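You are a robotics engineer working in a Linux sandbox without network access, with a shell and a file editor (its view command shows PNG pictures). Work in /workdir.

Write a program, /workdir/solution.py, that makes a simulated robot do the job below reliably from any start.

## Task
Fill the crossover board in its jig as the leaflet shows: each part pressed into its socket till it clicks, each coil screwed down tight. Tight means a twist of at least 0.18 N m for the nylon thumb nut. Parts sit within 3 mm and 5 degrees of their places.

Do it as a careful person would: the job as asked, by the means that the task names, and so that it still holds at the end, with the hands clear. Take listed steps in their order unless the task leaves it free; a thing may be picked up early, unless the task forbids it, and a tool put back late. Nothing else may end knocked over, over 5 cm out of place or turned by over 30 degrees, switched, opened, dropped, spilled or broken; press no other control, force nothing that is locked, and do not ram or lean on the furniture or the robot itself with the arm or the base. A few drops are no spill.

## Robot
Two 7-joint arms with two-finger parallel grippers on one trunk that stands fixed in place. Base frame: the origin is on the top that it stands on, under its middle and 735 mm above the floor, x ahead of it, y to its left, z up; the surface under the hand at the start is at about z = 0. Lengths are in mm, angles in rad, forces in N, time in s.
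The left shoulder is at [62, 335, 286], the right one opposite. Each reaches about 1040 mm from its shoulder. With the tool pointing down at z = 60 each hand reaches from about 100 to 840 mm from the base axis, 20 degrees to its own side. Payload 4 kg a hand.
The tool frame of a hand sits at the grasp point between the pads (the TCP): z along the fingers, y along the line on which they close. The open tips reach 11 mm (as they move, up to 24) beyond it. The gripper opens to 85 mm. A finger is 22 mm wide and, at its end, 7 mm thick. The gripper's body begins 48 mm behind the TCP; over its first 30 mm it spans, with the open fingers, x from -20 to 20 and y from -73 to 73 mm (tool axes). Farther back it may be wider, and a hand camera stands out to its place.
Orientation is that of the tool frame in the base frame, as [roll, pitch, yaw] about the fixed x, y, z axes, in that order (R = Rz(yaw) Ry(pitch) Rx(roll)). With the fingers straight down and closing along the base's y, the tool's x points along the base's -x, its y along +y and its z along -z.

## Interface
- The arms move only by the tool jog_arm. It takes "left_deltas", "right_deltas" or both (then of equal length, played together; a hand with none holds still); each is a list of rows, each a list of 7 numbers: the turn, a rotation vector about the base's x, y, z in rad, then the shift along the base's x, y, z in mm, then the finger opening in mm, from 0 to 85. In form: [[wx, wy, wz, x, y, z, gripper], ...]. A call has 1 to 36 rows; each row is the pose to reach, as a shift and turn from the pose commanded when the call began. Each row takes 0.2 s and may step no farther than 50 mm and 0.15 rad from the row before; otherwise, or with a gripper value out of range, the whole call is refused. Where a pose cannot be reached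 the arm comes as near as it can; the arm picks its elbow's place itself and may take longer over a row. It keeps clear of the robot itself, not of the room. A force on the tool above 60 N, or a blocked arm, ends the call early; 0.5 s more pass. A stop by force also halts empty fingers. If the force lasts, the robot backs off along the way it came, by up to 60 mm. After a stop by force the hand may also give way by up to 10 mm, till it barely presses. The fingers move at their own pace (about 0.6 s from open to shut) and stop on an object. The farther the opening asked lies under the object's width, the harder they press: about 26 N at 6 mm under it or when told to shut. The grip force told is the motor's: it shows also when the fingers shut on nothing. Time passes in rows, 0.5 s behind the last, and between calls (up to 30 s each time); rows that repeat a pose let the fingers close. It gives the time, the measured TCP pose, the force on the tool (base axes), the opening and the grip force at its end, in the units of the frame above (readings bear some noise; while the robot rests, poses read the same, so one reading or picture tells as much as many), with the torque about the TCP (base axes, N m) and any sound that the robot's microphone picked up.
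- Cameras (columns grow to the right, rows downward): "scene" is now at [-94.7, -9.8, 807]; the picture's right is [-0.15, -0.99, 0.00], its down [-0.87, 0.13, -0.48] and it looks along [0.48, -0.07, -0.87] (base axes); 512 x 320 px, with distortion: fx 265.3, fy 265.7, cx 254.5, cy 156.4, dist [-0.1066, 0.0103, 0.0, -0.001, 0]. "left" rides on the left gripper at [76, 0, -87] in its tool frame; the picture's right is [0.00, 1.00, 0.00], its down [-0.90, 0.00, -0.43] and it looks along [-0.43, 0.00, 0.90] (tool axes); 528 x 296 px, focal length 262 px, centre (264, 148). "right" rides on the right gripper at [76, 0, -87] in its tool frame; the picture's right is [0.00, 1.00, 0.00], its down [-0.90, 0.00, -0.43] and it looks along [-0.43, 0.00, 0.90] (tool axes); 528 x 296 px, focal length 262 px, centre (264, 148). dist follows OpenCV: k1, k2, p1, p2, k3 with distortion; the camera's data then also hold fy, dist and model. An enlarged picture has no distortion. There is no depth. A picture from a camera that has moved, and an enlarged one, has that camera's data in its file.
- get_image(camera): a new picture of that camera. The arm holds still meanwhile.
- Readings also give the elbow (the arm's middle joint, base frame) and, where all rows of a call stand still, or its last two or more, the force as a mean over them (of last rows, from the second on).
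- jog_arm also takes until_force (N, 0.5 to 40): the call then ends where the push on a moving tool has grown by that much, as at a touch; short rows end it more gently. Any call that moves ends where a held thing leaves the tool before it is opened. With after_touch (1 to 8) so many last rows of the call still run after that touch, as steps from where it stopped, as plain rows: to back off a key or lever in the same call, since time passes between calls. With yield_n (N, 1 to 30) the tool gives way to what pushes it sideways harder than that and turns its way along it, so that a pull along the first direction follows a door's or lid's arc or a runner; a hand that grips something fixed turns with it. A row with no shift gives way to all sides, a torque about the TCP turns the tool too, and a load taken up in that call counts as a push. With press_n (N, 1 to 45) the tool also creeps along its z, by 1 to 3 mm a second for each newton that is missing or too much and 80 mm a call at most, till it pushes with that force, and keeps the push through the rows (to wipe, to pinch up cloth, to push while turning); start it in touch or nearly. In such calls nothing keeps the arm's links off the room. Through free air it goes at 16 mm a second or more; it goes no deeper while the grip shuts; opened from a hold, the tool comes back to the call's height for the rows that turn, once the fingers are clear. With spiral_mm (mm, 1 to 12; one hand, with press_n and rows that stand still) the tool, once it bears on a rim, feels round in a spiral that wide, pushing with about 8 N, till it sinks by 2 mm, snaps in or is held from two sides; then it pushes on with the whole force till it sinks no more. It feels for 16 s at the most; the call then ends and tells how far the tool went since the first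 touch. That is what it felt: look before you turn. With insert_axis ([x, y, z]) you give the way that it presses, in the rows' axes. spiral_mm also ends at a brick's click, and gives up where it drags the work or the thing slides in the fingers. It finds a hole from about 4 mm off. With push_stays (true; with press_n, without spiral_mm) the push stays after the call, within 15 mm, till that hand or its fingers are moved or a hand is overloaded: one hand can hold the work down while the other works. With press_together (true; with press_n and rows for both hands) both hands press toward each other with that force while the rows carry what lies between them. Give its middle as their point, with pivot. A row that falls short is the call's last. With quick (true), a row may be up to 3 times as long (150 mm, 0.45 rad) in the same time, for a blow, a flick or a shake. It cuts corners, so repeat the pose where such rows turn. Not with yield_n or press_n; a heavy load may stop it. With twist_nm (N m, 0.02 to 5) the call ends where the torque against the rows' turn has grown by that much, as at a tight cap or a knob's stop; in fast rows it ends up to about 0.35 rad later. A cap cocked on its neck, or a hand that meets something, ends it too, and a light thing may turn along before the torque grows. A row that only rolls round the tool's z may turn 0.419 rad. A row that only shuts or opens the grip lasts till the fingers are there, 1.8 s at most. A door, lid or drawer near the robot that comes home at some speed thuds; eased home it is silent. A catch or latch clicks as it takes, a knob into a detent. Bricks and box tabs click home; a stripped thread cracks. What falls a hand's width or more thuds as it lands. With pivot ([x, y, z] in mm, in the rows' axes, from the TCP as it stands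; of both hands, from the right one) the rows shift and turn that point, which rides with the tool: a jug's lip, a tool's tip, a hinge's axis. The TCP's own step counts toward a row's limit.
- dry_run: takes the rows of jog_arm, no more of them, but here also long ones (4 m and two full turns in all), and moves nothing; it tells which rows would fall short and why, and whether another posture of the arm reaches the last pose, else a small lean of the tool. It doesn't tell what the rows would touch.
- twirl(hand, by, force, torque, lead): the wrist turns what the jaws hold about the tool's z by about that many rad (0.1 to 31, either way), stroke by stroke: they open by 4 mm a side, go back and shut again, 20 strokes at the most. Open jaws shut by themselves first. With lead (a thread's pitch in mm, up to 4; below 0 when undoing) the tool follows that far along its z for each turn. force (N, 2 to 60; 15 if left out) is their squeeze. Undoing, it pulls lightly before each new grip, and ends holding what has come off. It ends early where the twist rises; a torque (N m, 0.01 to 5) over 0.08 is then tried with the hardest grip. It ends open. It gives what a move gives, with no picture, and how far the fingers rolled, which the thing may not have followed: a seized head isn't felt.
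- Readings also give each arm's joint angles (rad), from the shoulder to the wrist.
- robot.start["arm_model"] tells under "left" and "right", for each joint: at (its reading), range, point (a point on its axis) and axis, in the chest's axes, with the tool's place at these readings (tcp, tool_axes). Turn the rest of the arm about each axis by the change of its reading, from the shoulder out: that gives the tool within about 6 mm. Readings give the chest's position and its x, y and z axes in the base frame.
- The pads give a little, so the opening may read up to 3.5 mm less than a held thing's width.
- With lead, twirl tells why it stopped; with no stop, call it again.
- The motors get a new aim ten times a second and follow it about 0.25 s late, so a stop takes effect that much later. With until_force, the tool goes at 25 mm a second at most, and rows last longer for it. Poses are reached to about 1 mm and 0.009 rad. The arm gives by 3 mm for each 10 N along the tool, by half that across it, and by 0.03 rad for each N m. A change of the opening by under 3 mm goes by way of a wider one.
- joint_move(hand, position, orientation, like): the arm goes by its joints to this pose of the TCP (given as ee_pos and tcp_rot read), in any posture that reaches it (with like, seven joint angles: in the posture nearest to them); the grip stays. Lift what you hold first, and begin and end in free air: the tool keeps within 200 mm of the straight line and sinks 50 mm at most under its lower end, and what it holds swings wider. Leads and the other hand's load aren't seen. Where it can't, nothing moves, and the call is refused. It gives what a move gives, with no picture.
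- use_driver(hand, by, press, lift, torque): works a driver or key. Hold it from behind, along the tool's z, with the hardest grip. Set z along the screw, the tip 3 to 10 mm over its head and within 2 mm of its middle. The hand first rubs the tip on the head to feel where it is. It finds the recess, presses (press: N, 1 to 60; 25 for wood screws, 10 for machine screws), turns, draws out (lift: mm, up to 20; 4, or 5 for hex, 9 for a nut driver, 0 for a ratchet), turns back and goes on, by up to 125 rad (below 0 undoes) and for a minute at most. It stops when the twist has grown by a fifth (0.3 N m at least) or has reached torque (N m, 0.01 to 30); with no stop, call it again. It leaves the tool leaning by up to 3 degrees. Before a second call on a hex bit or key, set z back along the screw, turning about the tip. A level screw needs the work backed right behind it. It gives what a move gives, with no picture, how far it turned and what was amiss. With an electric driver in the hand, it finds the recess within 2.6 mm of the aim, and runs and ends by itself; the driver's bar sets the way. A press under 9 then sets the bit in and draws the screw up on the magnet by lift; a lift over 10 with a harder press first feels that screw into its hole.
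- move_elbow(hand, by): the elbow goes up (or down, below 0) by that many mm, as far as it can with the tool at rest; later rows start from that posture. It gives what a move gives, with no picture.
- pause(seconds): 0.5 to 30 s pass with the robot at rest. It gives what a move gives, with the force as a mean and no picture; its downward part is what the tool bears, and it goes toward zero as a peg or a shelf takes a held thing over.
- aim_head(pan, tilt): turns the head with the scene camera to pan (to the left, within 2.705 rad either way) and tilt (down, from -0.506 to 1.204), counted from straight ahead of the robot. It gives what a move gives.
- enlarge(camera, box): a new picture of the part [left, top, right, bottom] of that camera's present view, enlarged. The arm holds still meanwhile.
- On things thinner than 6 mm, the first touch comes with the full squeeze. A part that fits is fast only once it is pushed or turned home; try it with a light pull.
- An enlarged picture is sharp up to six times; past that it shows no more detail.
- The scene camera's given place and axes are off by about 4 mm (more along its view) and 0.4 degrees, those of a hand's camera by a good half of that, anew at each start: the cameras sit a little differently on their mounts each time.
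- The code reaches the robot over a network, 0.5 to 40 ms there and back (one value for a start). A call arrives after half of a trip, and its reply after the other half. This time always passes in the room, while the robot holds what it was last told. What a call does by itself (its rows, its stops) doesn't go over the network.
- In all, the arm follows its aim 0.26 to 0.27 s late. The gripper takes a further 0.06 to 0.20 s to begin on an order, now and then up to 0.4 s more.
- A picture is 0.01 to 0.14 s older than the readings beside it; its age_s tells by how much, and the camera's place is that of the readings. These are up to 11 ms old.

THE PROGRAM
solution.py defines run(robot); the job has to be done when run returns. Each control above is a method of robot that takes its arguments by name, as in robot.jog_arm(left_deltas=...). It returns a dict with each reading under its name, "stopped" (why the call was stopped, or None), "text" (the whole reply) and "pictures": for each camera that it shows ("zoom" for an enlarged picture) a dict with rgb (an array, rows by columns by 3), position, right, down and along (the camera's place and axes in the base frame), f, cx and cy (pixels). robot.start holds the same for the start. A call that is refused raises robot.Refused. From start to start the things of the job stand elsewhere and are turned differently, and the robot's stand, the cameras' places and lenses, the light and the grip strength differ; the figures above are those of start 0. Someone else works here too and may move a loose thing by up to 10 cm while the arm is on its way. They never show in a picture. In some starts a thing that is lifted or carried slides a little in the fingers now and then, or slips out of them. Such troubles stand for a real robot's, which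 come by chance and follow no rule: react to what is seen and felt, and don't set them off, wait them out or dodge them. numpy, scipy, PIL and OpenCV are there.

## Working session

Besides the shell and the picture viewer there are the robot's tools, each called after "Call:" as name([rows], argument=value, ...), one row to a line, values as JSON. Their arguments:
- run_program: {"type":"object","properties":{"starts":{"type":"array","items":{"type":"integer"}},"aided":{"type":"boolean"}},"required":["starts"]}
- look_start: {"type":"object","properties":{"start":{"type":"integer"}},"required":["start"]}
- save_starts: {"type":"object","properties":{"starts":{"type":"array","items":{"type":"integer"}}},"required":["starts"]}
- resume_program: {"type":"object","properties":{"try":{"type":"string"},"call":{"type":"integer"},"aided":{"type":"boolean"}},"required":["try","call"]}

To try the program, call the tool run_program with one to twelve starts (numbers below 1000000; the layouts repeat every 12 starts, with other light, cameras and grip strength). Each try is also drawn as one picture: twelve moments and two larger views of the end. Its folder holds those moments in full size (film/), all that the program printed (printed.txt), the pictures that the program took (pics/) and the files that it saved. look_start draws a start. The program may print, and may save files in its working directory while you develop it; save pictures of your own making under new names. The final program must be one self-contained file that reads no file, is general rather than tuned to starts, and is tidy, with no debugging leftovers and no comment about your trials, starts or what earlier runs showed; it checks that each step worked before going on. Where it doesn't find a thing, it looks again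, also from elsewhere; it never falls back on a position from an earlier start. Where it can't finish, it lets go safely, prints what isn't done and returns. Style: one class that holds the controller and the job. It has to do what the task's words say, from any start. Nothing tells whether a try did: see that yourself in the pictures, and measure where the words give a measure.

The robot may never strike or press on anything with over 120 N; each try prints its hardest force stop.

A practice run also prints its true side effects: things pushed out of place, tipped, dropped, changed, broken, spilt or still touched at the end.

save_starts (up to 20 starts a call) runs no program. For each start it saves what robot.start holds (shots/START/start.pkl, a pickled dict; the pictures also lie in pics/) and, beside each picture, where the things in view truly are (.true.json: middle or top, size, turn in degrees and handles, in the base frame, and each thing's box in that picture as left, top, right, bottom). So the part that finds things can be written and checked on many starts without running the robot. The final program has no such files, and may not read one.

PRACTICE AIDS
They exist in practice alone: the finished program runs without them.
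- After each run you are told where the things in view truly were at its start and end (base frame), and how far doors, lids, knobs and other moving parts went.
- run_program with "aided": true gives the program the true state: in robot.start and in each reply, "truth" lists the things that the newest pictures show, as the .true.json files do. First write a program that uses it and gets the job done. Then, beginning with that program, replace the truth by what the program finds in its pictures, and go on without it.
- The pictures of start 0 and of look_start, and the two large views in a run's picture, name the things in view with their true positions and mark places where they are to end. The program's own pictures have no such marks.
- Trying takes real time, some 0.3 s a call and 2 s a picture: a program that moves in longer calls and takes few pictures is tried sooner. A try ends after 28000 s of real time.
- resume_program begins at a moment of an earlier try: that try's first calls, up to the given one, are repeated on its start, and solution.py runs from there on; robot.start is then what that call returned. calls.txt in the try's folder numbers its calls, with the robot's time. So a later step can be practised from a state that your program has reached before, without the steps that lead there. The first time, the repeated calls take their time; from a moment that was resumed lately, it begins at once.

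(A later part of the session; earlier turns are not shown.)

```bash
cd /workdir && cat src/52_find.py src/54_plan.py
```

```text
    # ------------------------------------------------------------ finding things

    def scene_plan(self):
        """The bench as the head sees it, with the arms swung aside."""
        for hand in HANDS:
            self.park(hand)
        middle = -170 if self.board is None else self.board[1, 3]
        self.call("aim_head", pan=float(middle / 1700), tilt=1.1)
        tiles = [self.picture("scene", (x, y, x + 184, y + 115)) for y in (102, 35, 170) for x in (164, 0, 328)]
        return plan_view(tiles, (-120, 780), (middle - 650, middle + 650), 10)

    def note_standing(self, plan):
        """Note the leaflet, the racks and the cartons."""
        covered = silhouette(plan, plan.blinds + board_solids(self.board))
        if self.leaflet is None:
            self.leaflet = find_leaflet(plan, covered)
        if self.leaflet is not None:
            plan.blinds += leaflet_solids(self.leaflet)
        for found in find_wooden(plan, covered | silhouette(plan, plan.blinds)):
            same = [old for old in self.fixtures if gap(old.T, found.T)[0] < 100]
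            if self.on_bench(found.T[:3, 3])[0] and all(found.score > old.score for old in same):
                self.fixtures = [old for old in self.fixtures if not any(old is s for s in same)] + [found]

    def on_bench(self, places):
        local = np.abs(placed(inverse(self.board), np.reshape(places, (-1, 3))))
        return (local[:, 1] < BENCH_HALF_WIDTH - 15) & (local[:, 0] < 375)

    def in_the_open(self, places, margin=0.0):
        """Whether places lie on the bench and not under the leaflet, in a carton or in the robot."""
        solids = self.trunk + [s for thing in self.fixtures if thing.name == "carton" for s in part_solids(thing.name, thing.T)]
        if self.leaflet is not None:
            solids.append(block(*np.stack([LEAFLET.min(0), LEAFLET.max(0)], 1), self.leaflet))
        return self.on_bench(places) & (distance_to(solids, np.reshape(places, (-1, 3))) > margin)

    def note_spots(self, plan):
        """Note the spots that may be loose parts. Gives the pixels in which they could be seen."""
        solids = plan.blinds + board_solids(self.board)[1 if self.has_dropped else 0:] + (leaflet_solids(self.leaflet) if self.leaflet is not None else [])
        solids += [s for thing in self.fixtures + self.mounted if thing.name != "rack" for s in part_solids(thing.name, thing.T)]
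        covered = cv2.dilate(silhouette(plan, solids).astype(np.uint8), np.ones((5, 5))) > 0
        for spot in spots_in(plan, covered):
            same = [thing for thing in self.things if np.linalg.norm((thing.place - spot.place)[:2]) < (26 if spot.colour == "coil" else 17)
                    and set(names_for(thing.colour)) & set(names_for(spot.colour))]
            for thing in same:
                thing.strength = max(thing.strength, spot.strength)
            if not same and self.in_the_open(spot.place)[0]:
                self.things.append(spot)
        return cv2.erode((plan.seen & ~covered).astype(np.uint8), np.ones((15, 15)), borderValue=0)

    def find_the_board(self):
        """Find the board, and learn from its rings how the cameras sit."""
        plan = self.scene_plan()
        self.board = find_board(plan)
        if self.board is None:
            raise RuntimeError("the board isn't in sight")
        self.note_standing(plan)
        middle = placed(self.board, [(-20, 0, 0)])[0]
        views = {"scene": [self.close_up("scene", middle, 380)]}
        for hand in HANDS:
            self.park(other(hand))
            views[hand] = []
            for _ in range(3):
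                views[hand].append(self.look(hand, middle, 240, 27, 290, views[hand], twist=75))
        sightings = [(camera, view, find_rings(view, self.board)) for camera in views for view in views[camera]]
        if any(sum(np.isfinite(rings[:, 0]).sum() > 7 for camera, _, rings in sightings if camera == hand) < 2 for hand in HANDS):
            raise RuntimeError("the sockets aren't in sight")
        self.board, corrections = calibrate(sightings, self.board)
        self.mounts = {camera: mount @ corrections[camera] for camera, mount in self.mounts.items()}
        self.leaflet, self.fixtures = None, []

    def survey(self, everywhere=False):
        """Look over the bench with the head, and with the hands where the head doesn't see, or everywhere."""
        places = placed(self.board, [(x, y, 10 - SOCKET_LEVEL) for x in range(-330, 210, 15) for y in range(-540, 541, 15)])
        plan = self.scene_plan()
        self.note_standing(plan)
        seen = self.note_spots(plan)
        unseen = places[self.in_the_open(places, 25) & (distance_to(board_solids(self.board), places) > 25)]
        unseen = unseen if everywhere else unseen[sample(seen, project(plan, unseen)[None])[0] == 0]
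        for _ in range(12 if everywhere else 3):
            near = np.linalg.norm(unseen[:, None] - unseen, axis=-1) < 150
            if not len(unseen) or near.sum(1).max() < 45:
                break
            cluster = near[near.sum(1).argmax()]
            plan, seen = self.scan(unseen[cluster].mean(0))
            covered = sample(seen, project(plan, unseen)[None])[0] > 0
            unseen = unseen[~covered & ~cluster] if covered[cluster].mean() < 0.5 else unseen[~covered]

    def scan(self, point, distance=390):
        """Look for things round a point with a hand's camera."""
        hand = self.looking_hand(point, distance, 0)
        self.park(other(hand))
        self.travel(hand, self.viewpoint(hand, point, distance, 0).T)
        tiles = [self.picture(hand, (x, y, x + 300, y + 168)) for y in (0, 128) for x in (0, 228)]
        plan = plan_view(tiles, *((middle - 0.8 * distance, middle + 0.8 * distance) for middle in point[:2]), 10)
        self.note_standing(plan)
        return plan, self.note_spots(plan)

    def looking_hand(self, point, distance, slant, without=None):
        costs = {hand: self.viewpoint(hand, point, distance, slant, without=without).cost for hand in HANDS if not self.load[hand]}
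        if not np.isfinite(min(costs.values(), default=np.inf)):
            raise RuntimeError(f"no camera has a view of {np.round(point)}")
        return min(costs, key=costs.get)

    def forget(self, thing):
        self.things = [kept for kept in self.things if kept is not thing]

    def levels_at(self, place):
        """The heights of the surfaces on which a part near this place may lie."""
        tops = [(part_solids(rack.name, rack.T)[0], 2 * rack.T[2, 3]) for rack in self.fixtures if rack.name == "rack"]
        tops += [(board_solids(self.board)[0], level) for level in (SOCKET_LEVEL - SOCKET_HEIGHT, SOCKET_LEVEL)]
        depths = [(-distance_to([solid(s.T, s.half + 99 * Z)], place), level) for s, level in tops]
        return [0] * all(depth < 15 for depth, _ in depths) + [level for depth, level in depths if depth > -5]

    def examine(self, spot):
        """Look at a spot from two sides. It becomes a measured part, or is forgotten."""
        views = []
        try:
            hand = self.looking_hand(spot.place, 200, 22, spot)
            self.park(other(hand))
            for _ in range(2):
                views.append(self.look(hand, spot.place, 200, 22, 175 if spot.colour == "coil" else 135, views, spot))
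                views[-1].blinds += self.standing_solids()
        finally:
            spot.strength -= 1
            if len(views) == 2 or spot.strength < -1:
                self.forget(spot)
        taken = [part_solids(thing.name, thing.T)[0] for thing in self.things + self.mounted if thing.name]
        for fit in identify(views, spot, self.levels_at(spot.place), taken):
            colour = KINDS[fit.name].colour
            for thing in self.things:
                explained = thing.colour in ("white", "grey", colour) or colour == "coil"
                if not thing.name and explained and distance_to(part_solids(fit.name, fit.T), thing.place) < 2:
                    self.forget(thing)
            self.things.append(Record(name=fit.name, T=fit.T, colour=colour, place=fit.T[:3, 3], strength=2, failures=spot.failures))

    # ------------------------------------------------------------ planning

    def free_grips(self, hand, thing, dislike):
        """The grips on a thing that this hand can take and lift, the best first. dislike gives a cost for grips in the thing's frame."""
        arm, solids = self.arms[hand], self.obstacles(thing) + self.resting_solids(other(hand))
        poses, widths, costs = grips_on(thing.name, thing.T)
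        q, strain = posture(arm, poses)
        strain += 0.4 * posture(arm, shifted(poses, -APPROACH * poses[:, :3, 2]))[1] + 0.12 * np.abs(q[:, 6])
        plays, margins, extras = np.array(GRIP_PLAYS).T
        costs = (costs + strain + dislike(thing.name, inverse(thing.T) @ poses))[:, None] + extras
        order = np.argsort(costs, axis=None)[:np.isfinite(costs).sum()]
        near = [s for s in solids if distance_to([s], thing.place) < 90]
        body = np.vstack([skin(s, 9) for s in part_solids(thing.name, thing.T)])
        touching, blocked = min(clearance(near, body, floor=-99).min(), 1), {}
        for k, option in zip(*np.unravel_index(order, costs.shape)):
            T, opening, turned = poses[k], round(widths[k] + 2 * plays[option]), poses[k, :3, :3].tobytes()
            if blocked.get(turned, 0) > 12 or clearance(near, placed(T, hand_skin(opening)[0]), 4, -3).min() < margins[option]:
                continue
            way_in = min(self.room(hand, backed(T, [0, 12, 28, APPROACH]), solids, opening), self.room(hand, T, solids, round(widths[k])))
            if way_in < margins[option] or self.limb_room(hand, q[k], solids) < 10:
                blocked[turned] = blocked.get(turned, 0) + (1 if way_in > -12 else 5)
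                continue
            for way in (Z, -T[:3, 2]):
                lifts = np.outer([5, 14, 28, 45], way)
                if (clearance(near, body + lifts[:, None]).min() > touching - 1.5 and np.isfinite(posture(arm, shifted(T, lifts[-1]))[1])
                        and self.room(hand, shifted(T, lifts), solids, round(widths[k])) >= margins[option]):
                    yield Record(hand=hand, T=inverse(thing.T) @ T, width=widths[k], opening=opening, lift=lifts[-1], cost=costs[k, option])
                    break

    def seating(self, hand, name, grip, target):
        """The easiest free tool pose at which a grip (in the part's frame) has the part at its target, or None."""
        kind, arm, solids = KINDS[name], self.arms[hand], self.obstacles() + self.resting_solids(other(hand))
        turns = turn(2, np.arange(0, 360, 15 if kind.bore else 360 if kind.keyed else 180) * DEG)
        parts = target @ pose(R=np.vstack([turns, turns @ turn(0, np.pi)]) if kind.bore else turns)
        poses = parts @ grip.T
        q, cost = posture(arm, poses)
        twist = -q[:, 6] * arm.sign[6] - (STROKE / 2 if name == "thumb nut" else 0)
        cost += 0.3 * posture(arm, shifted(poses, 45 * Z))[1] + 0.15 * np.abs(twist)
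        cost[poses[:, 2, 2] > (-0.99 if name == "thumb nut" else -0.3)] = np.inf
        for k in np.argsort(cost)[:np.isfinite(cost).sum()]:
            T = shifted(poses[k], 3 * Z)
            ways = np.vstack([shifted(T, np.outer([0, 20, 45], Z)), backed(T, [15, 30, 50])])
            if self.room(hand, ways, solids, round(grip.width + 7)) > 2 and self.limb_room(hand, q[k], solids) > 10:
                return Record(T=poses[k], part=parts[k], cost=cost[k])
        return None

    def meeting(self, hand, giver, taker):
        """The easiest free pose of the part for a handover from this hand, or None."""
        parts, solids = meeting_poses(hand, giver.T, taker.T), self.obstacles()
        hands, grips = (hand, other(hand)), (giver, taker)
        postures = [posture(self.arms[h], parts @ grip.T) for h, grip in zip(hands, grips)]
        over_board = distance_to(board_solids(self.board)[:1], parts[:, :3, 3] * [1, 1, 0]) < 40
        cost = sum(strain + 0.05 * np.abs(q[:, 6]) for q, strain in postures) + parts[:, 2, 3] / 120 + 0.5 * over_board
        for k in np.argsort(cost)[:min(250, np.isfinite(cost).sum())]:
            ways = [parts[k] @ np.vstack([backed(giver.T, [0, 70]), backed(giver.T, 70) @ pose(np.outer([45, -45], Y))]),
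                    parts[k] @ backed(taker.T, [0, APPROACH])]
            limbs = [limb_solids(forward(self.arms[h], q[k])[0]) for h, (q, _) in zip(hands, postures)]
            if all(self.room(h, way, solids + limb, 50) > 12 and self.limb_room(h, q[k], solids + limb) > 20 and posture(self.arms[h], way)[1].max() < 2
                   for h, way, limb, (q, _) in zip(hands, ways, limbs[::-1], postures)):
                return Record(T=parts[k], cost=cost[k])
        return None

    def handover_plan(self, hand, name, giver, takers, target):
        """Which of these grips the other hand takes the part over with, and where, so that it can seat it; or None."""
        plans = []
        for taker in takers[:2]:
            seat = self.seating(other(hand), name, taker, target)
            meeting = seat and self.meeting(hand, giver, taker)
            if meeting:
                plans.append(Record(taker=taker, T=meeting.T, cost=taker.cost + seat.cost + 0.5 * meeting.cost - 2))
        return min(plans, key=lambda plan: plan.cost, default=None)

    def grip_to_finish(self, hand, thing, target):
        """The best grip of this hand from which the thing gets to its target without being put down, or None."""
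        best, tried, name = None, {}, thing.name
        if not KINDS[name].bore and not np.isfinite(posture(self.arms[other(hand)], target @ pose(28 * Z, turn(2, np.array([0, np.pi])) @ axes(-Z, X)))[1]).any():
            return None
        for grip in islice(self.free_grips(hand, thing, hopeless), 600):
            if best and grip.cost > best.cost - best.sequel + 0.8 or sum(tried.values()) > 14:
                break
            turned = np.round(grip.T[:3, :3], 2).tobytes()
            if tried.get(turned, 0) > (0 if KINDS[name].bore else 1):
                continue
            takers = [] if KINDS[name].bore else takeovers(name, grip.T, grip.width)
            if not KINDS[name].bore and not takers:
                continue
            tried[turned] = tried.get(turned, 0) + 1
            sequel = self.handover_plan(hand, name, grip, takers, target) if takers else self.seating(hand, name, grip, target)
            if sequel and (best is None or grip.cost + sequel.cost < best.cost):
                best, grip.sequel, grip.cost = grip, sequel.cost, grip.cost + sequel.cost
        return best

    def grip_to_move(self, thing):
        """The best grip for putting a thing somewhere else, or None."""
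        grips = [grip for hand in HANDS for grip in islice(self.free_grips(hand, thing, lambda *grips: 3.0 * ~can_lay_flat(*grips)), 1)]
        return min(grips, key=lambda grip: grip.cost, default=None)

    def parking_place(self, hand):
        """The tool's and the load's pose for putting it down in the open, where both hands reach."""
        name, grip, arm = self.load[hand].name, self.present_grip(hand), self.arms[hand]
        solids = self.obstacles() + self.resting_solids(other(hand))
        up = resting_side(name, grip.T, self.load_pose(hand)[2, :3])
        level = pose(R=axes(up, grip.T[:3, 1]).T)
        points = [skin(s, 5) for s in part_solids(name)] + [placed(grip.T, hand_skin(round(grip.width))[0])]
        level = shifted(level, -placed(level, np.vstack(points))[:, 2].min() * Z)
        places = placed(self.board, [(x, y, -SOCKET_LEVEL) for x in range(-220, 200, 15) for y in range(-420, 421, 15)]) * [1, 1, 0]
        places = places[self.in_the_open(places)]
        reach = np.array([np.linalg.norm((places - a.shoulder)[:, :2], axis=1) for a in self.arms.values()])
        cost = (np.maximum(np.abs(reach - 470) - 150, 0).sum(0) / 60 - np.minimum(distance_to(solids, places + 4 * Z), 80) / 12
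                + np.linalg.norm(places - self.tool(hand)[:3, 3], axis=1) / 500)
        best = np.argsort(cost)[:60]
        parts = (pose(places[best, None], turn(2, np.arange(0, 360, 20) * DEG)) @ level).reshape(-1, 4, 4)
        q, strain = posture(arm, parts @ grip.T)
        cost = np.repeat(cost[best], 18) + strain + posture(arm, shifted(parts @ grip.T, 40 * Z))[1] + 0.2 * np.abs(q[:, 6])
        for k in np.argsort(cost)[:np.isfinite(cost).sum()]:
            T = parts[k] @ grip.T
            if self.room(hand, backed(T, [0, APPROACH]), solids, round(grip.width + 16)) > 2 and self.limb_room(hand, q[k], solids) > 10:
                return T, parts[k]
        raise RuntimeError(f"there is no free spot for the {name}")

    def drag_plan(self, thing):
        """A pose at which shut fingers bear on a part's top, and a free shift that gets the part into the open; or None."""
        solids, tip = self.obstacles(thing), tip_reach(0)
        body = np.vstack([skin(s, 9) for s in part_solids(thing.name, thing.T)])
        touching, shifts = min(clearance(solids, body, floor=-99).min(), 1), grid_of(150, 15)
        gain = sum(np.minimum(distance_to(solids, thing.place + shifts + z * Z), enough) for z, enough in ((0, 40), (70, 90), (140, 100)))
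        gain -= np.linalg.norm(shifts, axis=1) / 6
        better = [shifts[k] for k in np.argsort(-gain) if gain[k] > gain[len(gain) // 2] + 8 and self.in_the_open(thing.place + shifts[k], 20)[0]]
        ways = [way for by in better for way in [np.linspace(0 * by, by, 9)] if clearance(solids, body + way[:, None], floor=-99).min() > touching - 1.5]
        R = np.array([spin(tilt * DEG * turn(2, way * DEG) @ X) @ turn(2, yaw * DEG) @ axes(-Z, X)
                      for tilt, way in [(0, 0), *product((10, 20, 30), range(0, 360, 30))] for yaw in range(0, 360, 15)])
        corners = np.c_[np.clip(-6 * R[:, 2, :2], -1, 1) * [9, 5], np.full(len(R), tip)]
        poses = pose(thing.place + extent(thing.name, thing.T[2, :3]) * Z - (R @ corners[..., None])[..., 0], R)
        plans = []
        for hand in HANDS:
            q, strain = posture(self.arms[hand], poses)
            for k in np.nonzero(np.isfinite(strain))[0]:
                room = self.room(hand, backed(poses[k], [0, 25, APPROACH]), solids, 0)
                if room > 1 and self.limb_room(hand, q[k], solids) > 10:
                    plans.append(Record(hand=hand, T=poses[k], room=min(room, 10), cost=strain[k] + 5 * (1 + R[k, 2, 2]) - min(room, 10) / 4))
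        for way, plan in product(ways[:20], sorted(plans, key=lambda plan: plan.cost)[:20]):
            path = np.vstack([shifted(plan.T, way), shifted(backed(plan.T, APPROACH), way[-1:])])
            if self.room(plan.hand, path, solids, 0) > 0.7 * plan.room and np.isfinite(posture(self.arms[plan.hand], path)[1]).all():
                plan.by = way[-1]
                return plan
        return None
```

```bash
cd /workdir && cat src/56_work.py src/58_job.py
```

```text
    # ------------------------------------------------------------ picking up and putting down

    def close_on(self, hand, width):
        """Close the fingers, and make sure that they hold something of this width."""
        self.set_grip(hand, width - SQUEEZE)
        if not -4.5 < self.now[hand + "_opening"] - width < 2.5:
            raise RuntimeError(f"the {hand} hand closed to {self.opening(hand)} mm on a width of {width:.0f} mm")

    def let_go(self, hand, play=8):
        """Open the fingers and draw them back."""
        self.load[hand] = None
        self.set_grip(hand, self.opening(hand) + play)
        self.slide(hand, backed(self.tool(hand), APPROACH), 20)

    def come_in(self, hand, goal):
        """Move the open fingers in along their own axis, and make sure that they meet nothing."""
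        for by, step in ((34, 12), (16, 4), (5, 3), (0, 2)):
            if self.slide(hand, backed(goal, by), step, until_force=4 if by < 30 else 8)["stopped"]:
                break
        if gap(self.tool(hand), goal)[0] > 2:
            raise RuntimeError(f"the {hand} hand met something {gap(self.tool(hand), goal)[0]:.0f} mm before its grip")

    def pick_up(self, thing, grip):
        hand, name, T = grip.hand, thing.name, thing.T
        self.park(other(hand))
        self.grip[hand] = grip.opening
        self.travel(hand, backed(T @ grip.T, APPROACH))
        view = self.close_up(hand, thing.place, 4 * KINDS[name].half.max() + 50)
        view.blinds += self.obstacles(thing)
        fit = judge(name, [view], lying_fit(name, [view], T, (1.2, 0.9, 0.6, 0.4)))
        thing.name, thing.failures = None, thing.failures + 1
        self.leads.append(thing.place)
        if fit.seen > 8 and (fit.quality < 0.2 or gap(fit.T, T)[0] > 1.5):
            raise RuntimeError(f"the {name} isn't where it was")
        self.come_in(hand, T @ grip.T)
        self.close_on(hand, grip.width)
        held = inverse(grip.T)
        held[[0, 2], 3] = (inverse(self.tool(hand)) @ T)[[0, 2], 3]
        self.load[hand] = Record(name=name, T=held, width=grip.width, failures=thing.failures)
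        self.forget(thing)
        self.leads.pop()
        if self.slide(hand, shifted(self.tool(hand), grip.lift), 5, until_force=12)["stopped"]:
            raise RuntimeError(f"the {name} caught on something")

    def set_aside(self, hand):
        """Put the load down on a free spot of the bench."""
        load, (T, part) = self.load[hand], self.parking_place(hand)
        self.park(other(hand))
        self.travel(hand, shifted(T, 40 * Z))
        self.jog(hand, shifted(T, np.outer(np.r_[36:10:-4, 10:-3:-1.5], Z)), until_force=4)
        self.things.append(Record(name=None, colour=KINDS[load.name].colour, place=part[:3, 3], strength=2, failures=load.failures))
        self.let_go(hand, 16)

    def drag(self, thing, plan):
        """Bear on a part with the shut fingers, and slide it into the open."""
        hand = plan.hand
        self.park(other(hand))
        self.grip[hand] = 0
        self.travel(hand, backed(plan.T, APPROACH))
        thing.name, thing.failures = None, thing.failures + 1
        self.leads.append(thing.place)
        self.slide(hand, backed(plan.T, 6), 5, until_force=4)
        self.slide(hand, backed(plan.T, -4), 1.5, until_force=3)
        self.jog(hand, straight(self.tool(hand), shifted(self.tool(hand), plan.by), 5), press_n=6, insert_axis=[0, 0, -1])
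        self.slide(hand, backed(self.tool(hand), APPROACH), 20)
        thing.place = thing.place + plan.by
        self.examine(thing)
        self.scan(self.leads.pop())

    # ------------------------------------------------------------ from hand to hand

    def view_of_load(self, camera, hand):
        return self.close_up(camera, self.load_pose(hand)[:3, 3], 3 * KINDS[self.load[hand].name].half.max() + 55)

    def measure_load(self, hand, views):
        """Find how the load sits in the fingers."""
        load, tool = self.load[hand], self.tool(hand)
        fit = measure_held(load.name, views, tool, tool @ load.T)
        if fit.quality < 0.2:
            raise RuntimeError(f"the {load.name} can't be made out in the {hand} hand")
        load.T = inverse(tool) @ fit.T

    def inspect_load(self, hand, stations):
        """Measure the load with the other hand's camera from these poses, and with the hand's own."""
        views = []
        for T in stations:
            self.slide(other(hand), T)
            views.append(self.view_of_load(other(hand), hand))
        views.append(self.view_of_load(hand, hand))
        self.measure_load(hand, views)
        self.load[hand].seen_at = self.load_in_own_view(hand, views[-1])

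    def load_in_own_view(self, hand, view):
        """The load's pose in the tool frame as the hand's own camera alone puts it."""
        load, tool = self.load[hand], self.tool(hand)
        T = tool @ load.T
        prior = T, stiffness_of(tool[:3, :3], (2, 0.1, 2), (0.3, 5, 0.3))
        fits = [judge(load.name, [view], fine_fit(load.name, [view], T, prior, reaches)) for reaches in ((0.6, 0.4, 0.3), (3, 2, 1.2, 0.6, 0.4, 0.3))]
        return inverse(tool) @ rather(*fits).T

    def hand_over(self, giver, target):
        """Pass the load to the other hand, which takes it by its top end. Gives the poses for inspecting it."""
        taker, load, grip = other(giver), self.load[giver], self.present_grip(giver)
        plan = self.handover_plan(giver, load.name, grip, takeovers(load.name, grip.T, grip.width, 1.0, 5.5), target)
        if not plan:
            raise RuntimeError(f"the {load.name} can't be handed over")
        self.travel(giver, plan.T @ grip.T)
        self.grip[taker] = round(plan.taker.width + 8)
        self.travel(taker, plan.T @ backed(plan.taker.T, APPROACH))
        self.measure_load(giver, [self.view_of_load(camera, giver) for camera in HANDS])
        goals = [self.load_pose(giver) @ option.T for option in takeovers(load.name, inverse(load.T), load.width, 1.2, 4.5)]
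        goals = [T for T in goals if gap(T, self.tool(taker))[1] < 0.6]
        if not goals:
            raise RuntimeError(f"the {load.name} has slid too far for a handover")
        self.slide(taker, backed(goals[0], APPROACH))
        self.come_in(taker, goals[0])
        self.close_on(taker, plan.taker.width)
        held = inverse(goals[0]) @ self.load_pose(giver)
        held[[0, 2], 3] = (inverse(self.tool(taker)) @ self.load_pose(giver))[[0, 2], 3]
        self.load[taker] = Record(name=load.name, T=held, width=plan.taker.width, failures=load.failures)
        self.let_go(giver, 9 + load.width - self.opening(giver))
        return self.tool(taker), backed(self.tool(giver), 70 - APPROACH) @ pose(np.outer([45, -45], Y))

    # ------------------------------------------------------------ mounting

    def hover(self, hand, target):
        """Carry the load to above its place. Gives the pose that it is to get."""
        seat = self.seating(hand, self.load[hand].name, self.present_grip(hand), target)
        if not seat:
            raise RuntimeError(f"the {hand} hand can't bring the {self.load[hand].name} to its place")
        self.park(other(hand))
        self.travel(hand, shifted(seat.T, 45 * Z))
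        return seat.part

    def lower(self, hand, part, rim, inside):
        """Lower the load till it touches. It meets the rim at one height, and is inside below the other. Gives what was heard."""
        goal = part @ inverse(self.load[hand].T)
        self.settle(hand, shifted(goal, (rim + 4) * Z), 0.3)
        heights = np.r_[np.arange(rim + 3, rim - 7, -1), np.arange(rim - 8, -3, -2)]
        heard = self.jog(hand, shifted(goal, np.outer(heights, Z)), until_force=4)["text"]
        if self.height_over(hand, part) > inside:
            heard += self.press(hand, 10, spiral_mm=3)
        if self.height_over(hand, part) > inside:
            raise RuntimeError(f"the {self.load[hand].name} doesn't find its way in")
        return heard

    def press(self, hand, force, **options):
        return self.jog(hand, [self.tool(hand)] * 3, press_n=force, insert_axis=[0, 0, -1], **options)["text"]

    def height_over(self, hand, part):
        return self.load_pose(hand)[2, 3] - part[2, 3]

    def put_on_stud(self, hand, target, rim, inside):
        part = self.hover(hand, target)
        self.measure_load(hand, [self.view_of_load(hand, hand)])
        self.lower(hand, part, rim, inside)
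        return part

    def mount_coil(self, hand, target):
        return self.put_on_stud(hand, target, 2 * KINDS[self.load[hand].name].half[2] + STUD_EXCESS, 2.5)

    def mount_nut(self, hand, target):
        part = self.put_on_stud(hand, target, STUD_EXCESS, (STUD_EXCESS + THREAD_LENGTH) / 2)
        self.run_nut_down(hand, target[:3, 3])
        self.load[hand] = None
        for _ in range(4):
            reply = self.call("twirl", hand=hand, by=12, lead=1.0, torque=NUT_TORQUE)
            self.grip[hand] = self.opening(hand)
            if "rose to the torque" in reply["text"]:
                return part
            if "nothing" in reply["text"]:
                break
        self.miss(target[:3, 3])
        raise RuntimeError("the thumb nut doesn't get tight")

    def run_nut_down(self, hand, seat):
        """Turn the nut down, in wide strokes of the wrist, till it is about a turn short of its seat."""
        width, height = self.load[hand].width, THREAD_LENGTH
        outward = axes(-Z, seat - self.arms[hand].shoulder)
        start = pose(seat + (tip_reach(width) - 3) * Z, turn(2, STROKE / 2) @ outward)
        stroke = max(spin_of(self.tool(hand)[:3, :3] @ outward.T)[2] + STROKE / 2, 0)
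        while height > 1.9:
            angles = np.linspace(0, stroke, int(stroke / 0.41) + 2)[1:]
            on = pose(seat - np.outer(angles, Z) / (2 * np.pi), turn(2, -angles)) @ shifted(self.tool(hand), -seat)
            height, stroke = height - stroke / (2 * np.pi), STROKE
            back = shifted(start, height * Z) @ pose(R=turn(2, np.linspace(STROKE, 0, 12)))
            openings = [self.grip[hand]] * len(on) + [round(width + 8)] * (1 + len(back)) + [self.grip[hand]]
            if self.jog(hand, [*on, on[-1], *back, back[-1]], openings, twist_nm=0.15)["stopped"]:
                break

    def plug_in(self, giver, target):
        hand, name = other(giver), self.load[giver].name
        show, stations = self.hand_over(giver, target)
        for k in range(3):
            if k:
                self.travel(hand, show)
                self.travel(giver, stations[0])
            self.inspect_load(hand, stations)
            part = self.hover(hand, target)
            if not self.has_slid(hand):
                break
        heard = self.lower(hand, part, PIN_LENGTH, PIN_LENGTH - 1.3)
        for force in (16, 28, 40):
            heard += self.press(hand, force)
            if "snap" in heard or "click" in heard:
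                return part
        raise RuntimeError(f"the {name} doesn't click in")

    def has_slid(self, hand):
        """Whether the load's edges have moved in the picture of the hand's own camera since it was measured."""
        load, view = self.load[hand], self.view_of_load(hand, hand)
        before, now = (outline(load.name, self.tool(hand) @ T, view, view.blinds) for T in (load.seen_at, self.load_in_own_view(hand, view)))
        shifts = (now.pixels - before.pixels)[before.weight > 0, 1] / pixels_per_mm(view, self.load_pose(hand)[:3, 3])
        return len(shifts) > 0 and (abs(shifts.mean()) > 0.7 or np.abs(shifts).max() > 1.5)

    def stands_out(self, hand, name, part):
        """How far a mounted part stands above its place, as the hand's camera sees it; infinite if it isn't there."""
        views, prior = [self.close_up(hand, part[:3, 3], 4 * KINDS[name].half.max() + 50)], stiffness_of(np.eye(3), (0.2, 0.2, 5), (1, 1, 1))
        for last in (False, True):
            views[-1].blinds += [s for thing in self.mounted if thing.T is not part for s in part_solids(thing.name, thing.T)[:1]]
            fits = [judge(name, views, fine_fit(name, views, T, (T, prior), (1.2, 0.9, 0.6, 0.4))) for T in shifted(part, np.outer([0, 2, 4, 6], Z))]
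            fit = rather(fits[0], best_of(fits))
            height = fit.T[2, 3] - part[2, 3] if fit.quality > 0.15 else np.inf
            if height < 1.5 or last:
                return height
            views.append(self.look(hand, part[:3, 3], 200, 40, 135, views))

    # ------------------------------------------------------------ the job

    def find(self, name):
        """A measured part of this name, with all that lies round it measured too."""
        for search in (self.survey, lambda: self.survey(everywhere=True), None):
            while True:
                known = [thing for thing in self.things if thing.name == name]
                thing = min(known, key=lambda thing: thing.failures, default=None)
                spots = [spot for spot in self.things if not spot.name and
                         (np.linalg.norm(spot.place - thing.place) < 65 if thing else name in names_for(spot.colour))]
                if spots:
                    self.examine(max(spots, key=lambda spot: spot.strength + (spot.colour == KINDS[name].colour)))
                elif thing:
                    return thing
                else:
                    break
            if search:
                search()
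        raise LookupError(f"no {name} is to be found")

    def fetch(self, name, target):
        """Pick up a part by a grip from which it gets to its target. Gives the hand that has it."""
        for _ in range(5):
            thing = self.find(name)
            grips = [grip for hand in HANDS if (grip := self.grip_to_finish(hand, thing, target))]
            if grips:
                grip = min(grips, key=lambda grip: grip.cost)
                self.pick_up(thing, grip)
                return grip.hand
            self.make_room(thing)
        raise RuntimeError(f"there is no grip on the {name}")

    def make_room(self, thing):
        """Move a part to a free spot, or else the nearest part that can be moved."""
        near = [part for part in self.things if part.name and np.linalg.norm(part.place - thing.place) < 65]
        near.sort(key=lambda part: np.linalg.norm(part.place - thing.place))
        for part in near:
            if grip := self.grip_to_move(part):
                self.pick_up(part, grip)
                return self.set_aside(grip.hand)
        for part in near:
            if plan := self.drag_plan(part):
                return self.drag(part, plan)
        raise RuntimeError(f"there is no room to grip the {thing.name}")

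    def install(self, name, target):
        hand = self.fetch(name, target)
        if KINDS[name].pitch:
            hand, part = other(hand), self.plug_in(hand, target)
        else:
            part = self.mount_nut(hand, target) if name == "thumb nut" else self.mount_coil(hand, target)
        self.let_go(hand, 2 if name == "thumb nut" else 8)
        self.mounted.append(Record(name=name, T=part))
        if self.stands_out(hand, name, part) > 2.5:
            print(f"The {name} doesn't look seated.")

    def recover(self):
        """Draw the hands back, put down what they hold, and look where something went missing."""
        for hand in sorted(HANDS, key=lambda hand: bool(self.load[hand])):
            T, load = self.tool(hand), self.load[hand]
            if not load and self.now[hand + "_opening"] > self.grip[hand] + 2.5:
                self.set_grip(hand, self.opening(hand) + 8)
            if self.room(hand, T, self.obstacles() + self.arm_solids(other(hand)) + self.load_solids(other(hand)), load=load) < 12:
                self.slide(hand, shifted(T, 45 * Z) if load else backed(T, APPROACH), 5, until_force=15)
        for hand in HANDS:
            if self.load[hand]:
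                self.set_aside(hand)
        while self.leads:
            self.scan(self.leads.pop())

    def attempt(self, action, *arguments, tries=6):
        """Whether an action works in one of several tries."""
        for k in range(tries):
            try:
                if k:
                    self.recover()
                action(*arguments)
                return True
            except RuntimeError as trouble:
                print(f"Trouble at {self.now['time']:.0f} s: {trouble}.")
            except LookupError as lack:
                print(f"Giving up a step: {lack}.")
                break
        return False

    def steps(self):
        """The parts in the leaflet's order, each with its pose in the board's frame."""
        return ([(name, pose((x, y, KINDS[name].half[2] - SOCKET_HEIGHT))) for name, x, y in STUDS]
                + [("thumb nut", pose((x, y, 2 * KINDS[name].half[2]))) for name, x, y in STUDS]
                + [(name, pose((x, y, KINDS[name].half[2]), turn(2, angle * DEG))) for name, x, y, angle in SOCKETS])

    def run(self):
        undone = self.steps()
        if self.attempt(self.find_the_board, tries=3) and self.attempt(self.survey, tries=3):
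            undone = [(name, T) for name, T in self.steps() if not self.attempt(self.install, name, self.board @ T)]
        self.attempt(self.recover, tries=2)
        for hand in HANDS:
            self.attempt(self.park, hand, tries=2)
        for name, T in undone:
            print(f"Not done: the {name} at {T[:2, 3].round()} on the board.")


def run(robot):
    Job(robot).run()
```

```bash
cd /workdir && cat src/28_parts.py src/30_plan.py; cat x2.py t20.py lg.sh
```

```text
# ---------------------------------------------------------------- measuring a loose part

def names_for(colour):
    """The parts that a spot of this colour may be."""
    alike = ("white", "grey") if colour in ("white", "grey") else (colour,)
    return [name for name, kind in KINDS.items() if kind.colour in alike]


def extent(name, way):
    """How far a part's body reaches from its middle along directions in its own frame."""
    kind, way = KINDS[name], np.abs(way)
    return np.hypot(way[..., 0], way[..., 1]) * kind.half[0] + way[..., 2] * kind.half[2] if kind.is_round else way @ kind.half


def resting_turns(name):
    """The ways in which a part can rest on a level surface."""
    kind, side, yaws = KINDS[name], turn(0, 90 * DEG), turn(2, np.arange(0, 360, 6) * DEG)
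    if kind.bore:
        return [np.eye(3)[None], yaws[:30] @ side]
    if kind.is_round:
        return [np.vstack([yaws @ side @ turn(2, roll * DEG) for roll in (0, 60, 120)]), yaws[:30:3] @ side @ side]
    lying = np.vstack([yaws @ side, yaws @ side.T]) if kind.keyed else yaws @ side
    return [lying, yaws[:60 if kind.keyed else 30] @ side @ side, yaws @ turn(1, 90 * DEG)]


def leaning_turns(name):
    """Turns that cover the ways in which a part can lean on something."""
    kind, side = KINDS[name], turn(0, 90 * DEG)
    leans = spin(np.vstack([tilt * DEG * turn(2, np.arange(0, 360, 360 / count) * DEG) @ X for tilt, count in ((14, 6), (30, 12), (46, 16))]))
    if kind.bore:
        return leans
    if kind.is_round:
        return np.array([turn(2, yaw * DEG) @ turn(0, tilt * DEG) for yaw in range(0, 360, 10) for tilt in (0, 25, 45, 60, 75, 105, 120, 135)])
    return (turn(2, np.arange(0, 360, 12) * DEG)[:, None] @ np.vstack([leans @ side, np.eye(3)[None]])).reshape(-1, 3, 3)


def lowest(name, T):
    return T[2, 3] - extent(name, T[2, :3])


def free_fit(name, views, T, reaches=(3.5, 3, 2.5, 2, 1.5, 1.2, 0.9, 0.6, 0.5, 0.4)):
    """A fine fit that may tilt and rise, but not sink into the table."""
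    T = fine_fit(name, views, T, (T, stiffness_of(np.eye(3), (5, 5, 5), (20, 20, 20))), reaches)
    if lowest(name, T) < -0.2:
        T = shifted(T, -lowest(name, T) * Z)
        T = fine_fit(name, views, T, (T, stiffness_of(np.eye(3), (5, 5, 0.03), (3, 3, 20))), reaches[-4:])
    return judge(name, views, T)


def best_of(fits):
    return max(fits, key=lambda fit: fit.score)


def rather(fit, rival):
    """A fit, unless its less likely rival explains the views clearly better."""
    return rival if rival.score > fit.score + 0.12 * abs(fit.score) + 4 else fit


def polished(name, views, fit):
    """The best of the level fits right round this one."""
    close = [window(view, fit.T[:3, 3], KINDS[name].half.max() + 16, 4) for view in views]
    poses = pose(fit.T[:3, 3], turn(2, np.arange(-4, 5) * DEG) @ fit.T[:3, :3])
    fits = [judge(name, views, lying_fit(name, views, T, (0.7, 0.5, 0.4))) for T in rough_fits(name, close, poses, grid_of(2.4, 0.4), 0.3, 3)]
    return best_of([fit] + fits)


def measure(name, views, place, levels=(0,), taken=()):
    """The pose of a part near a place that explains the views best, if it rests on one of these levels."""
    coarse, fits = [window(view, place, KINDS[name].half.max() + 36, 2.2) for view in views], []
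    shifts = grid_of(18, 1.5)
    shifts = shifts[(np.linalg.norm(shifts, axis=1) < 20) & ((distance_to(taken, place + shifts) > 3) | ~shifts.any(1))]
    for level, turns in product(levels, resting_turns(name)):
        poses = pose(np.r_[place[:2], level + extent(name, turns[0, 2])], turns)
        fits += [judge(name, views, lying_fit(name, views, T))
                 for T in rough_fits(name, coarse, poses, shifts, 1.0, 4 if len(turns) > 1 and not fits else 1)]
    fit = best_of(polished(name, views, fit) for fit in sorted(fits, key=lambda fit: -fit.score)[:2])
    if fit.quality < 0.08 and fit.colour < 0.5:
        return fit
    poses = pose(np.r_[fit.T[:2, 3], max(levels) + KINDS[name].half.min()], leaning_turns(name))
    shifts = grid_of(7.5, 2.5, np.arange(min(levels) - max(levels), 12, 3.5))
    starts = [fit.T] + (rough_fits(name, coarse, poses, shifts, 1.6, 8) if fit.quality < 0.72 else [])
    return rather(fit, best_of(free_fit(name, views, T) for T in starts))


def is_sound(fit):
    return fit.quality > 0.33 and fit.score > 42 and fit.colour > 0.25


def identify(views, spot, levels, taken):
    """The parts that the views show at a spot, apart from the solids already taken."""
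    names, parts = names_for(spot.colour), []
    for name, kind in KINDS.items():
        if kind.colour in HUES and kind.colour != "wood" and name not in names:
            if sample(colour_map(views[0], kind.colour), project(views[0], spot.place + grid_of(12, 3))[None]).mean() > 0.25:
                names.append(name)
    for fit in sorted((measure(name, views, spot.place, levels, taken) for name in names), key=lambda fit: -fit.score):
        body = part_solids(fit.name, fit.T)[0]
        if is_sound(fit) and distance_to(taken, np.vstack([skin(body, 6), fit.T[None, :3, 3]])).min() > -3:
            parts.append(fit)
            taken = [*taken, body]
    return parts


def measure_held(name, views, tool, T):
    """A held part's pose: it may have slid and turned between the pads, and a round one about its own axis."""
    kind, R = KINDS[name], tool[:3, :3]
    stiffness = stiffness_of(R, (4, 0.1, 4), (0.4, 10, 0.4))
    if kind.is_round:
        stiffness[3:, 3:] = stiffness_of(axes(T[:3, 2], R[:, 1]), (1, 1, 1), (10, 0.4, 25))[3:, 3:]
    close = [window(view, T[:3, 3], kind.half.max() + 22, 3.5) for view in views]
    poses = pose(T[:3, 3], spin(np.arange(-30, 31, 3)[:, None] * DEG * R[:, 1]) @ T[:3, :3])
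    slid = rough_fits(name, close, poses, grid_of(9, 0.75)[:, [0, 2, 1]] @ R.T, 0.5, 4)

    def fitted(start, reaches=(0.9, 0.7, 0.5, 0.4, 0.3)):
        return judge(name, views, fine_fit(name, views, start, (start, stiffness), reaches))

    fit = best_of([fitted(T), fitted(T, (2, 1.5, 1.2, 0.9, 0.6, 0.4, 0.3))] + [fitted(P) for P in slid if gap(P, T)[0] < 2.5 and gap(P, T)[1] < 0.1])
    fit = rather(fit, best_of(map(fitted, slid)))
    if kind.keyed or kind.is_round and kind.pitch:
        turned = best_of(judge(name, views, fit.T @ pose(R=turn(2, angle * DEG))) for angle in ([180] if kind.keyed else range(10, 180, 10)))
        fit = fitted(turned.T) if turned.score > fit.score + (4 if kind.keyed else 1) else fit
    return fit


# ---------------------------------------------------------------- grips

def pinches(name, up):
    """Where fingers can close on a part that has this direction up: line, width, middle, contact points and their area."""
    kind, half = KINDS[name], KINDS[name].half

    def face(a, b, reach_a, reach_b):
        ticks = [(np.arange(n) + 0.5) * 2 * reach / n - reach for reach in (reach_a, reach_b) for n in [int(1.5 * reach)]]
        points = np.array([s * a + t * b for s, t in product(*ticks)])
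        return points, 4 * reach_a * reach_b / len(points)

    if kind.is_round:
        level = unit(np.cross(Z, up)) if abs(up[2]) < 0.99 else X
        ways = [(way, 2 * half[0], 0 * Z, *face(np.cross(Z, way), Z, 3.5, half[2])) for way in turn(2, np.arange(0, 180, 15) * DEG) @ level]
    else:
        ways = [(X, 2 * half[0], 0 * Z, *face(Y, Z, half[1], half[2])), (Y, 2 * half[1], 0 * Z, *face(X, Z, half[0], half[2]))]
    if kind.pitch:
        tips = np.vstack([face(X, Y, 2.5, 2.5)[0] + side * kind.pitch / 2 * X for side in (1, -1)])
        ways.append((Z, 2 * half[2] + PIN_LENGTH, -PIN_LENGTH / 2 * Z, tips, 4.2))
    else:
        ways.append((Z, 2 * half[2], 0 * Z, *face(X, Y, 0.7 * half[0], 0.7 * half[0])))
    return [way for way in ways if abs(way[0] @ up) < 0.56]


def grips_on(name, T):
    """Tool poses that grip a part where it lies, with the width gripped and how poor each grip is."""
    R, poses, widths, costs = T[:3, :3], [], [], []
    aside, height = (a.ravel() for a in np.meshgrid(np.arange(-21, 21.1, 1.5), (1.4, 3.5, 6, 9, 13.5)))
    for (way, width, middle, points, cell), tilt, flip in product(pinches(name, R[2]), range(-60, 61, 12), (1, -1)):
        y, centre, tip = flip * R @ way, placed(T, [middle])[0], tip_reach(width)
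        z = spin(tilt * DEG * y) @ unit(y * y[2] - Z)
        x = np.cross(y, z)
        corner = 11 * abs(x[2]) + (width / 2 + 9) * abs(y[2])
        depth = (max(lowest(name, T), 0) + height + corner - centre[2] - aside * x[2]) / z[2]
        across, along = points @ R.T @ x - aside[:, None], points @ R.T @ z - depth[:, None]
        area = cell * ((np.abs(across) < 11) & (along < 0) & (along > -36)).sum(1)
        enough = 0.85 * cell * len(points) if KINDS[name].bore and not way[2] else 110
        good = area >= (0.65 * enough if KINDS[name].bore else 36)
        poses.append(pose(centre + np.outer(aside, x) + np.outer(depth - tip, z), np.stack([x, y, z], 1))[good])
        widths.append(np.full(good.sum(), width))
        costs.append((2.5 * np.maximum(1 - area / enough, 0) * (2 if KINDS[name].bore else 1) + 1.5 * (1 + z[2]) + abs(tilt) / 100
                      + 0.015 * np.abs(aside) + 0.03 * height + 2 * abs(y[2]) + 1.5 * way[2])[good])
    return np.vstack(poses), np.concatenate(widths), np.concatenate(costs)


def backed(T, by):
    """Tool poses drawn back along their own z."""
    return shifted(T, -np.multiply.outer(by, T[:3, 2]))


def clear_of_each_other(giver, width, taker, thickness, margin):
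    """Whether the taker can come in and close, and the giver can open and leave. Poses are in the part's frame."""
    tests = ((giver, width, taker, thickness), (giver, width, backed(taker, [0, 10, 25, 55]), thickness + 8),
             (taker, thickness, backed(giver, [0, 10, 25, 55]), width + 9))
    for portion, least in ((0, margin), (1, margin + 7)):
        for still, still_opening, moving, opening in tests:
            points = placed(inverse(still) @ moving, hand_skin(round(opening))[portion])
            if clearance(hand_solids(round(still_opening)), points, least + 0.1, -np.inf).min() < least:
                return False
    return True


def takeovers(name, giver, width, margin=1.7, least_cover=6.4):
    """The deepest grips on a part's top end that keep clear of the giver's grip. Poses are in the part's frame."""
    kind, found = KINDS[name], []
    thickness, height = 2 * kind.half[1:]
    covers = np.arange(min(height - 4, 19), least_cover, -0.55)
    for roll in np.arctan2(giver[1, 1], giver[0, 1]) + np.arange(4) * 90 * DEG if kind.is_round else (0, np.pi):
        takers = pose(np.outer(height / 2 - covers + tip_reach(thickness), Z), turn(2, roll) @ axes(-Z, X))
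        if clear_of_each_other(giver, width, takers[-1], thickness, margin):
            k = bisect_left(takers[:-1], True, key=lambda taker: clear_of_each_other(giver, width, taker, thickness, margin))
            found.append(Record(T=takers[k], width=thickness, cost=25 / covers[k]))
    return sorted(found, key=lambda grip: grip.cost)


def meeting_poses(hand, giver, taker):
    """Poses of a part at which this hand might give it to the other, for two grips in the part's frame."""
    middle = giver[:3, 2] + taker[:3, 2]
    frame = axes(giver[:3, 2] - taker[:3, 2], middle if np.linalg.norm(middle) > 0.1 else giver[:3, 0])
    level = axes(-Y if hand == "left" else Y, -Z)
    turns = np.array([turn(2, yaw * DEG) @ turn(0, pitch * DEG) @ level @ turn(2, roll * DEG) @ frame.T
                      for yaw, pitch, roll in product((-40, -20, 0, 20, 40), (-15, 0, 15), range(-180, 180, 20))])
    turns = turns[np.maximum(turns[:, 2] @ giver[:3, 2], turns[:, 2] @ taker[:3, 2]) < 0.1]
    return pose(np.array(list(product((330, 400, 460), (-70, 0, 70), (90, 125, 170))))[:, None], turns).reshape(-1, 4, 4)


def hopeless(name, grips):
    """Infinite for grips from which a part can't be mounted: on its ends, or on a nut from the side."""
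    return np.where((np.abs(grips[:, 2, 1]) > 0.5) | (name == "thumb nut") & (np.abs(grips[:, 2, 2]) < 0.99), np.inf, 0)


def flat_side(name, grips):
    """The share of the direction to the wrist, in a part's frame, that may point up when the part lies flat."""
    kind = KINDS[name]
    return -grips[..., :3, 2] * ([0, 0, 1] if kind.bore else [1, 1, 0] if kind.is_round else [0, 1, 0])


def can_lay_flat(name, grips):
    return np.linalg.norm(flat_side(name, grips), axis=-1) > 0.65


def resting_side(name, grip, up):
    """The side of a part to turn up for putting it down: a flat one if the grip allows, else the one nearest to the given."""
    if can_lay_flat(name, grip):
        return unit(flat_side(name, grip))
    if KINDS[name].is_round and abs(up[2]) < 0.7:
        return unit(up * [1, 1, 0])
    return np.sign(up) * np.eye(3)[np.abs(up).argmax()]


import pickle, time, traceback, resource, os, builtins
np.set_printoptions(precision=2,suppress=True,linewidth=200)
LOG=open('log.txt','w',buffering=1)
def log(*a): builtins.print(*a,file=LOG)
def print(*a): builtins.print(*a); log('>>',*a)
def pack(v): return dict(png=cv2.imencode('.png',v.rgb)[1],f=v.f,centre=v.centre,T=v.T,blinds=[(s.T,s.half,s.is_round) for s in v.blinds])
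def dump(tag,views,**k): pickle.dump(dict(k,views=[pack(v) for v in views]),open(f"d{J.now['time']:06.1f}_{tag}.pkl",'wb'))
def delta(A,B): D=inverse(A)@B; return f"d{D[:3,3]} r{spin_of(D[:3,:3])/DEG}"
def fs(f): return f"{f.name} q{f.quality:.2f} s{f.score:.0f} c{f.colour:.2f} w{f.seen:.0f}"
_mh,_id,_judge=measure_held,identify,judge
def measure_held(name,views,tool,T,*a):
    f=_mh(name,views,tool,T,*a); log('    held',fs(f),len(views),'vs prior (tool)',tool[:3,:3].T@(f.T-T)[:3,3],tool[:3,:3].T@spin_of(f.T[:3,:3]@T[:3,:3].T)/DEG,J.err(f)); dump('held',views,name=name,tool=tool,prior=T,T=f.T,truth=J.truth); return f
def identify(views,spot,levels,taken):
    F=_id(views,spot,levels,taken); log(f"  {J.now['time']:.0f} examine",spot.colour,spot.place.round(),levels,[fs(f)+f' {f.T[:3,3].round(1)} up{f.T[2,:3].round(1)}' for f in F])
    if spot.failures or not F or min(f.quality for f in F)<.5: dump('exam',views,spot=vars(spot),fits=[vars(f) for f in F],levels=levels,truth=J.truth)
    return F
class Dbg(Job):
    t0=time.time(); counts={}; truth=None; n=0; lastviews=[]
    def err(self,f):
        if not self.truth: return ''
        c=placed(f.T,[(0,0,-3 if KINDS[f.name].pitch else 0)])[0]; d=min((c-t['centre'] for t in self.truth if 'centre' in t),key=np.linalg.norm,default=np.full(3,99))
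        return f'ERR{d}' if np.linalg.norm(d)<15 else ''
    def call(self,control,**a):
        t=time.time(); s0=self.now['time']; Dbg.n+=1
        try: r=super().call(control,**a)
        finally: c=self.counts.setdefault(control,[0,0,0]); c[0]+=1; c[1]+=time.time()-t; c[2]+=self.now['time']-s0
        extra=[x for x in r['text'].split('\n') if x and not x.startswith(('left','right','time','chest','head','truth','stops so far'))] if control in('jog_arm','twirl','joint_move','move_elbow') else []
        opts={k:v for k,v in a.items() if not k.endswith('deltas')}
        if extra or control in('joint_move','twirl') or 'press_n' in a:
            h=a.get('hand') or [k[:-7] for k in a if k.endswith('deltas')][0]
            log(f"    {self.now['time']:.0f} #{Dbg.n} {control} {h} {opts if control!='joint_move' else ''} F{r[h+'_contact_force']} p{r[h+'_ee_pos']} op{r[h+'_opening']}",[e[:170] for e in extra])
        t=r.get('truth')
        if t: Dbg.truth=t['things'] if isinstance(t,dict) else t
        return r
    def travel(self,hand,goal):
        try: return super().travel(hand,goal)
        except RuntimeError as e:
            if 'free way' in str(e): pickle.dump(dict({k:v for k,v in vars(self).items() if k not in('robot','now')},now={k:v for k,v in self.now.items() if k!='pictures'},args=(hand,goal)),open(f'way{self.now["time"]:04.0f}.pkl','wb'))
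            raise
    def close_up(self,*a):
        v=super().close_up(*a); Dbg.lastviews=Dbg.lastviews[-1:]+[v]; return v
    def pick_up(self,t,g):
        T=t.T; name=t.name; log(f"  {self.now['time']:.0f} #{Dbg.n} pick {name} {g.hand} {t.place.round()} c{g.cost:.1f} tilt{np.degrees(np.arccos(-(T@g.T)[2,2])):.0f} play{(g.opening-g.width)/2:.0f} {'XYZ'[np.abs(g.T[:3,1]).argmax()]} grip{g.T[:3,3]} z{g.T[:3,2]}")
        try: super().pick_up(t,g)
        except RuntimeError: dump('pick',Dbg.lastviews[-1:],name=name,T=T,truth=self.truth); raise
    def come_in(self,h,goal):
        try: super().come_in(h,goal)
        finally: log('    in',h,delta(goal,self.tool(h)))
    def close_on(self,h,w):
        try: super().close_on(h,w)
        finally: log('    closed',h,w,self.now[h+'_opening'],self.now[h+'_gripper_force'],self.now[h+'_contact_force'])
    def height_over(self,h,part):
        z=super().height_over(h,part); log('    height',delta(part,self.load_pose(h)),self.now[h+'_contact_force']); return z
    def has_slid(self,h):
        l=self.load[h]; s=super().has_slid(h); v=Dbg.lastviews[-1]; log('    slid',s,delta(l.seen_at,self.load_in_own_view(h,v)),'own-vs-all',delta(l.T,l.seen_at)); dump('hover',[v],name=l.name,T=self.load_pose(h),tool=self.tool(h),seen_at=l.seen_at,truth=self.truth); return s
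    def stands_out(self,h,name,part):
        z=super().stands_out(h,name,part); log('    stands_out',z,self.err(Record(name=name,T=part))); dump('seat',Dbg.lastviews[-1:],name=name,T=part,truth=self.truth); return z
    def set_aside(self,h):
        log(f"  {self.now['time']:.0f} set_aside",h,self.load[h].name); super().set_aside(h); log('    at',self.things[-1].place)
    def scan(self,p,*a):
        n=len(self.things); r=super().scan(p,*a); log(f"  {self.now['time']:.0f} scan",p.round(),[(t.colour,t.place[:2].round().tolist()) for t in self.things[n:]]); return r
    def note_spots(self,plan):
        cv2.imwrite(f'plan{self.now["time"]:04.0f}.jpg',plan.rgb[:,:,::-1]); return super().note_spots(plan)
    def save(self,tag): pickle.dump({k:v for k,v in vars(self).items() if k not in('robot','now')},open(tag,'wb'))
    def install(self,name,T):
        log(f"{self.now['time']:.0f} #{Dbg.n} real{time.time()-self.t0:.0f} INSTALL {name} {T[:3,3].round()}"); self.save(f'state{Dbg.n:04d}.pkl')
        try: super().install(name,T)
        except (RuntimeError,LookupError) as e:
            log('   ',[f.name for f in traceback.extract_tb(e.__traceback__)[1:]]); raise
        except Exception as e:
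            log(traceback.format_exc()); raise RuntimeError(f'BUG {e!r}')
    def attempt(self,a,*b,tries=6): return super().attempt(a,*b,tries=min(tries,TRIES))
    def steps(self):
        S=super().steps(); return PICK(self,S)
TRIES=3
def PICK(j,S): return S
def run(robot):
    global J
    J=Dbg(robot)
    try: J.run()
    except Exception: print(traceback.format_exc())
    log({k:np.round(v).astype(int).tolist() for k,v in J.counts.items()}); print('sim',J.now['time'],'real',round(time.time()-J.t0),'cpu',round(time.process_time()),'MB',resource.getrusage(0).ru_maxrss//1000)
exec(open('/workdir/ev.py').read())
st=pickle.load(open('shots/0/start.pkl','rb'))
class Rb: start=st
def load(f):
    j=Job(Rb); vars(j).update(pickle.load(open(f,'rb'))); return j
#!/bin/bash
sed -e 's/the force on the tool changed by as much as was asked.*/FORCE/' -e 's/; the commanded pose.*//' -e "s/'insert_axis': \[0, 0, -1\]//" -e 's/  */ /g' "$@" | uniq | cut -c1-260
```

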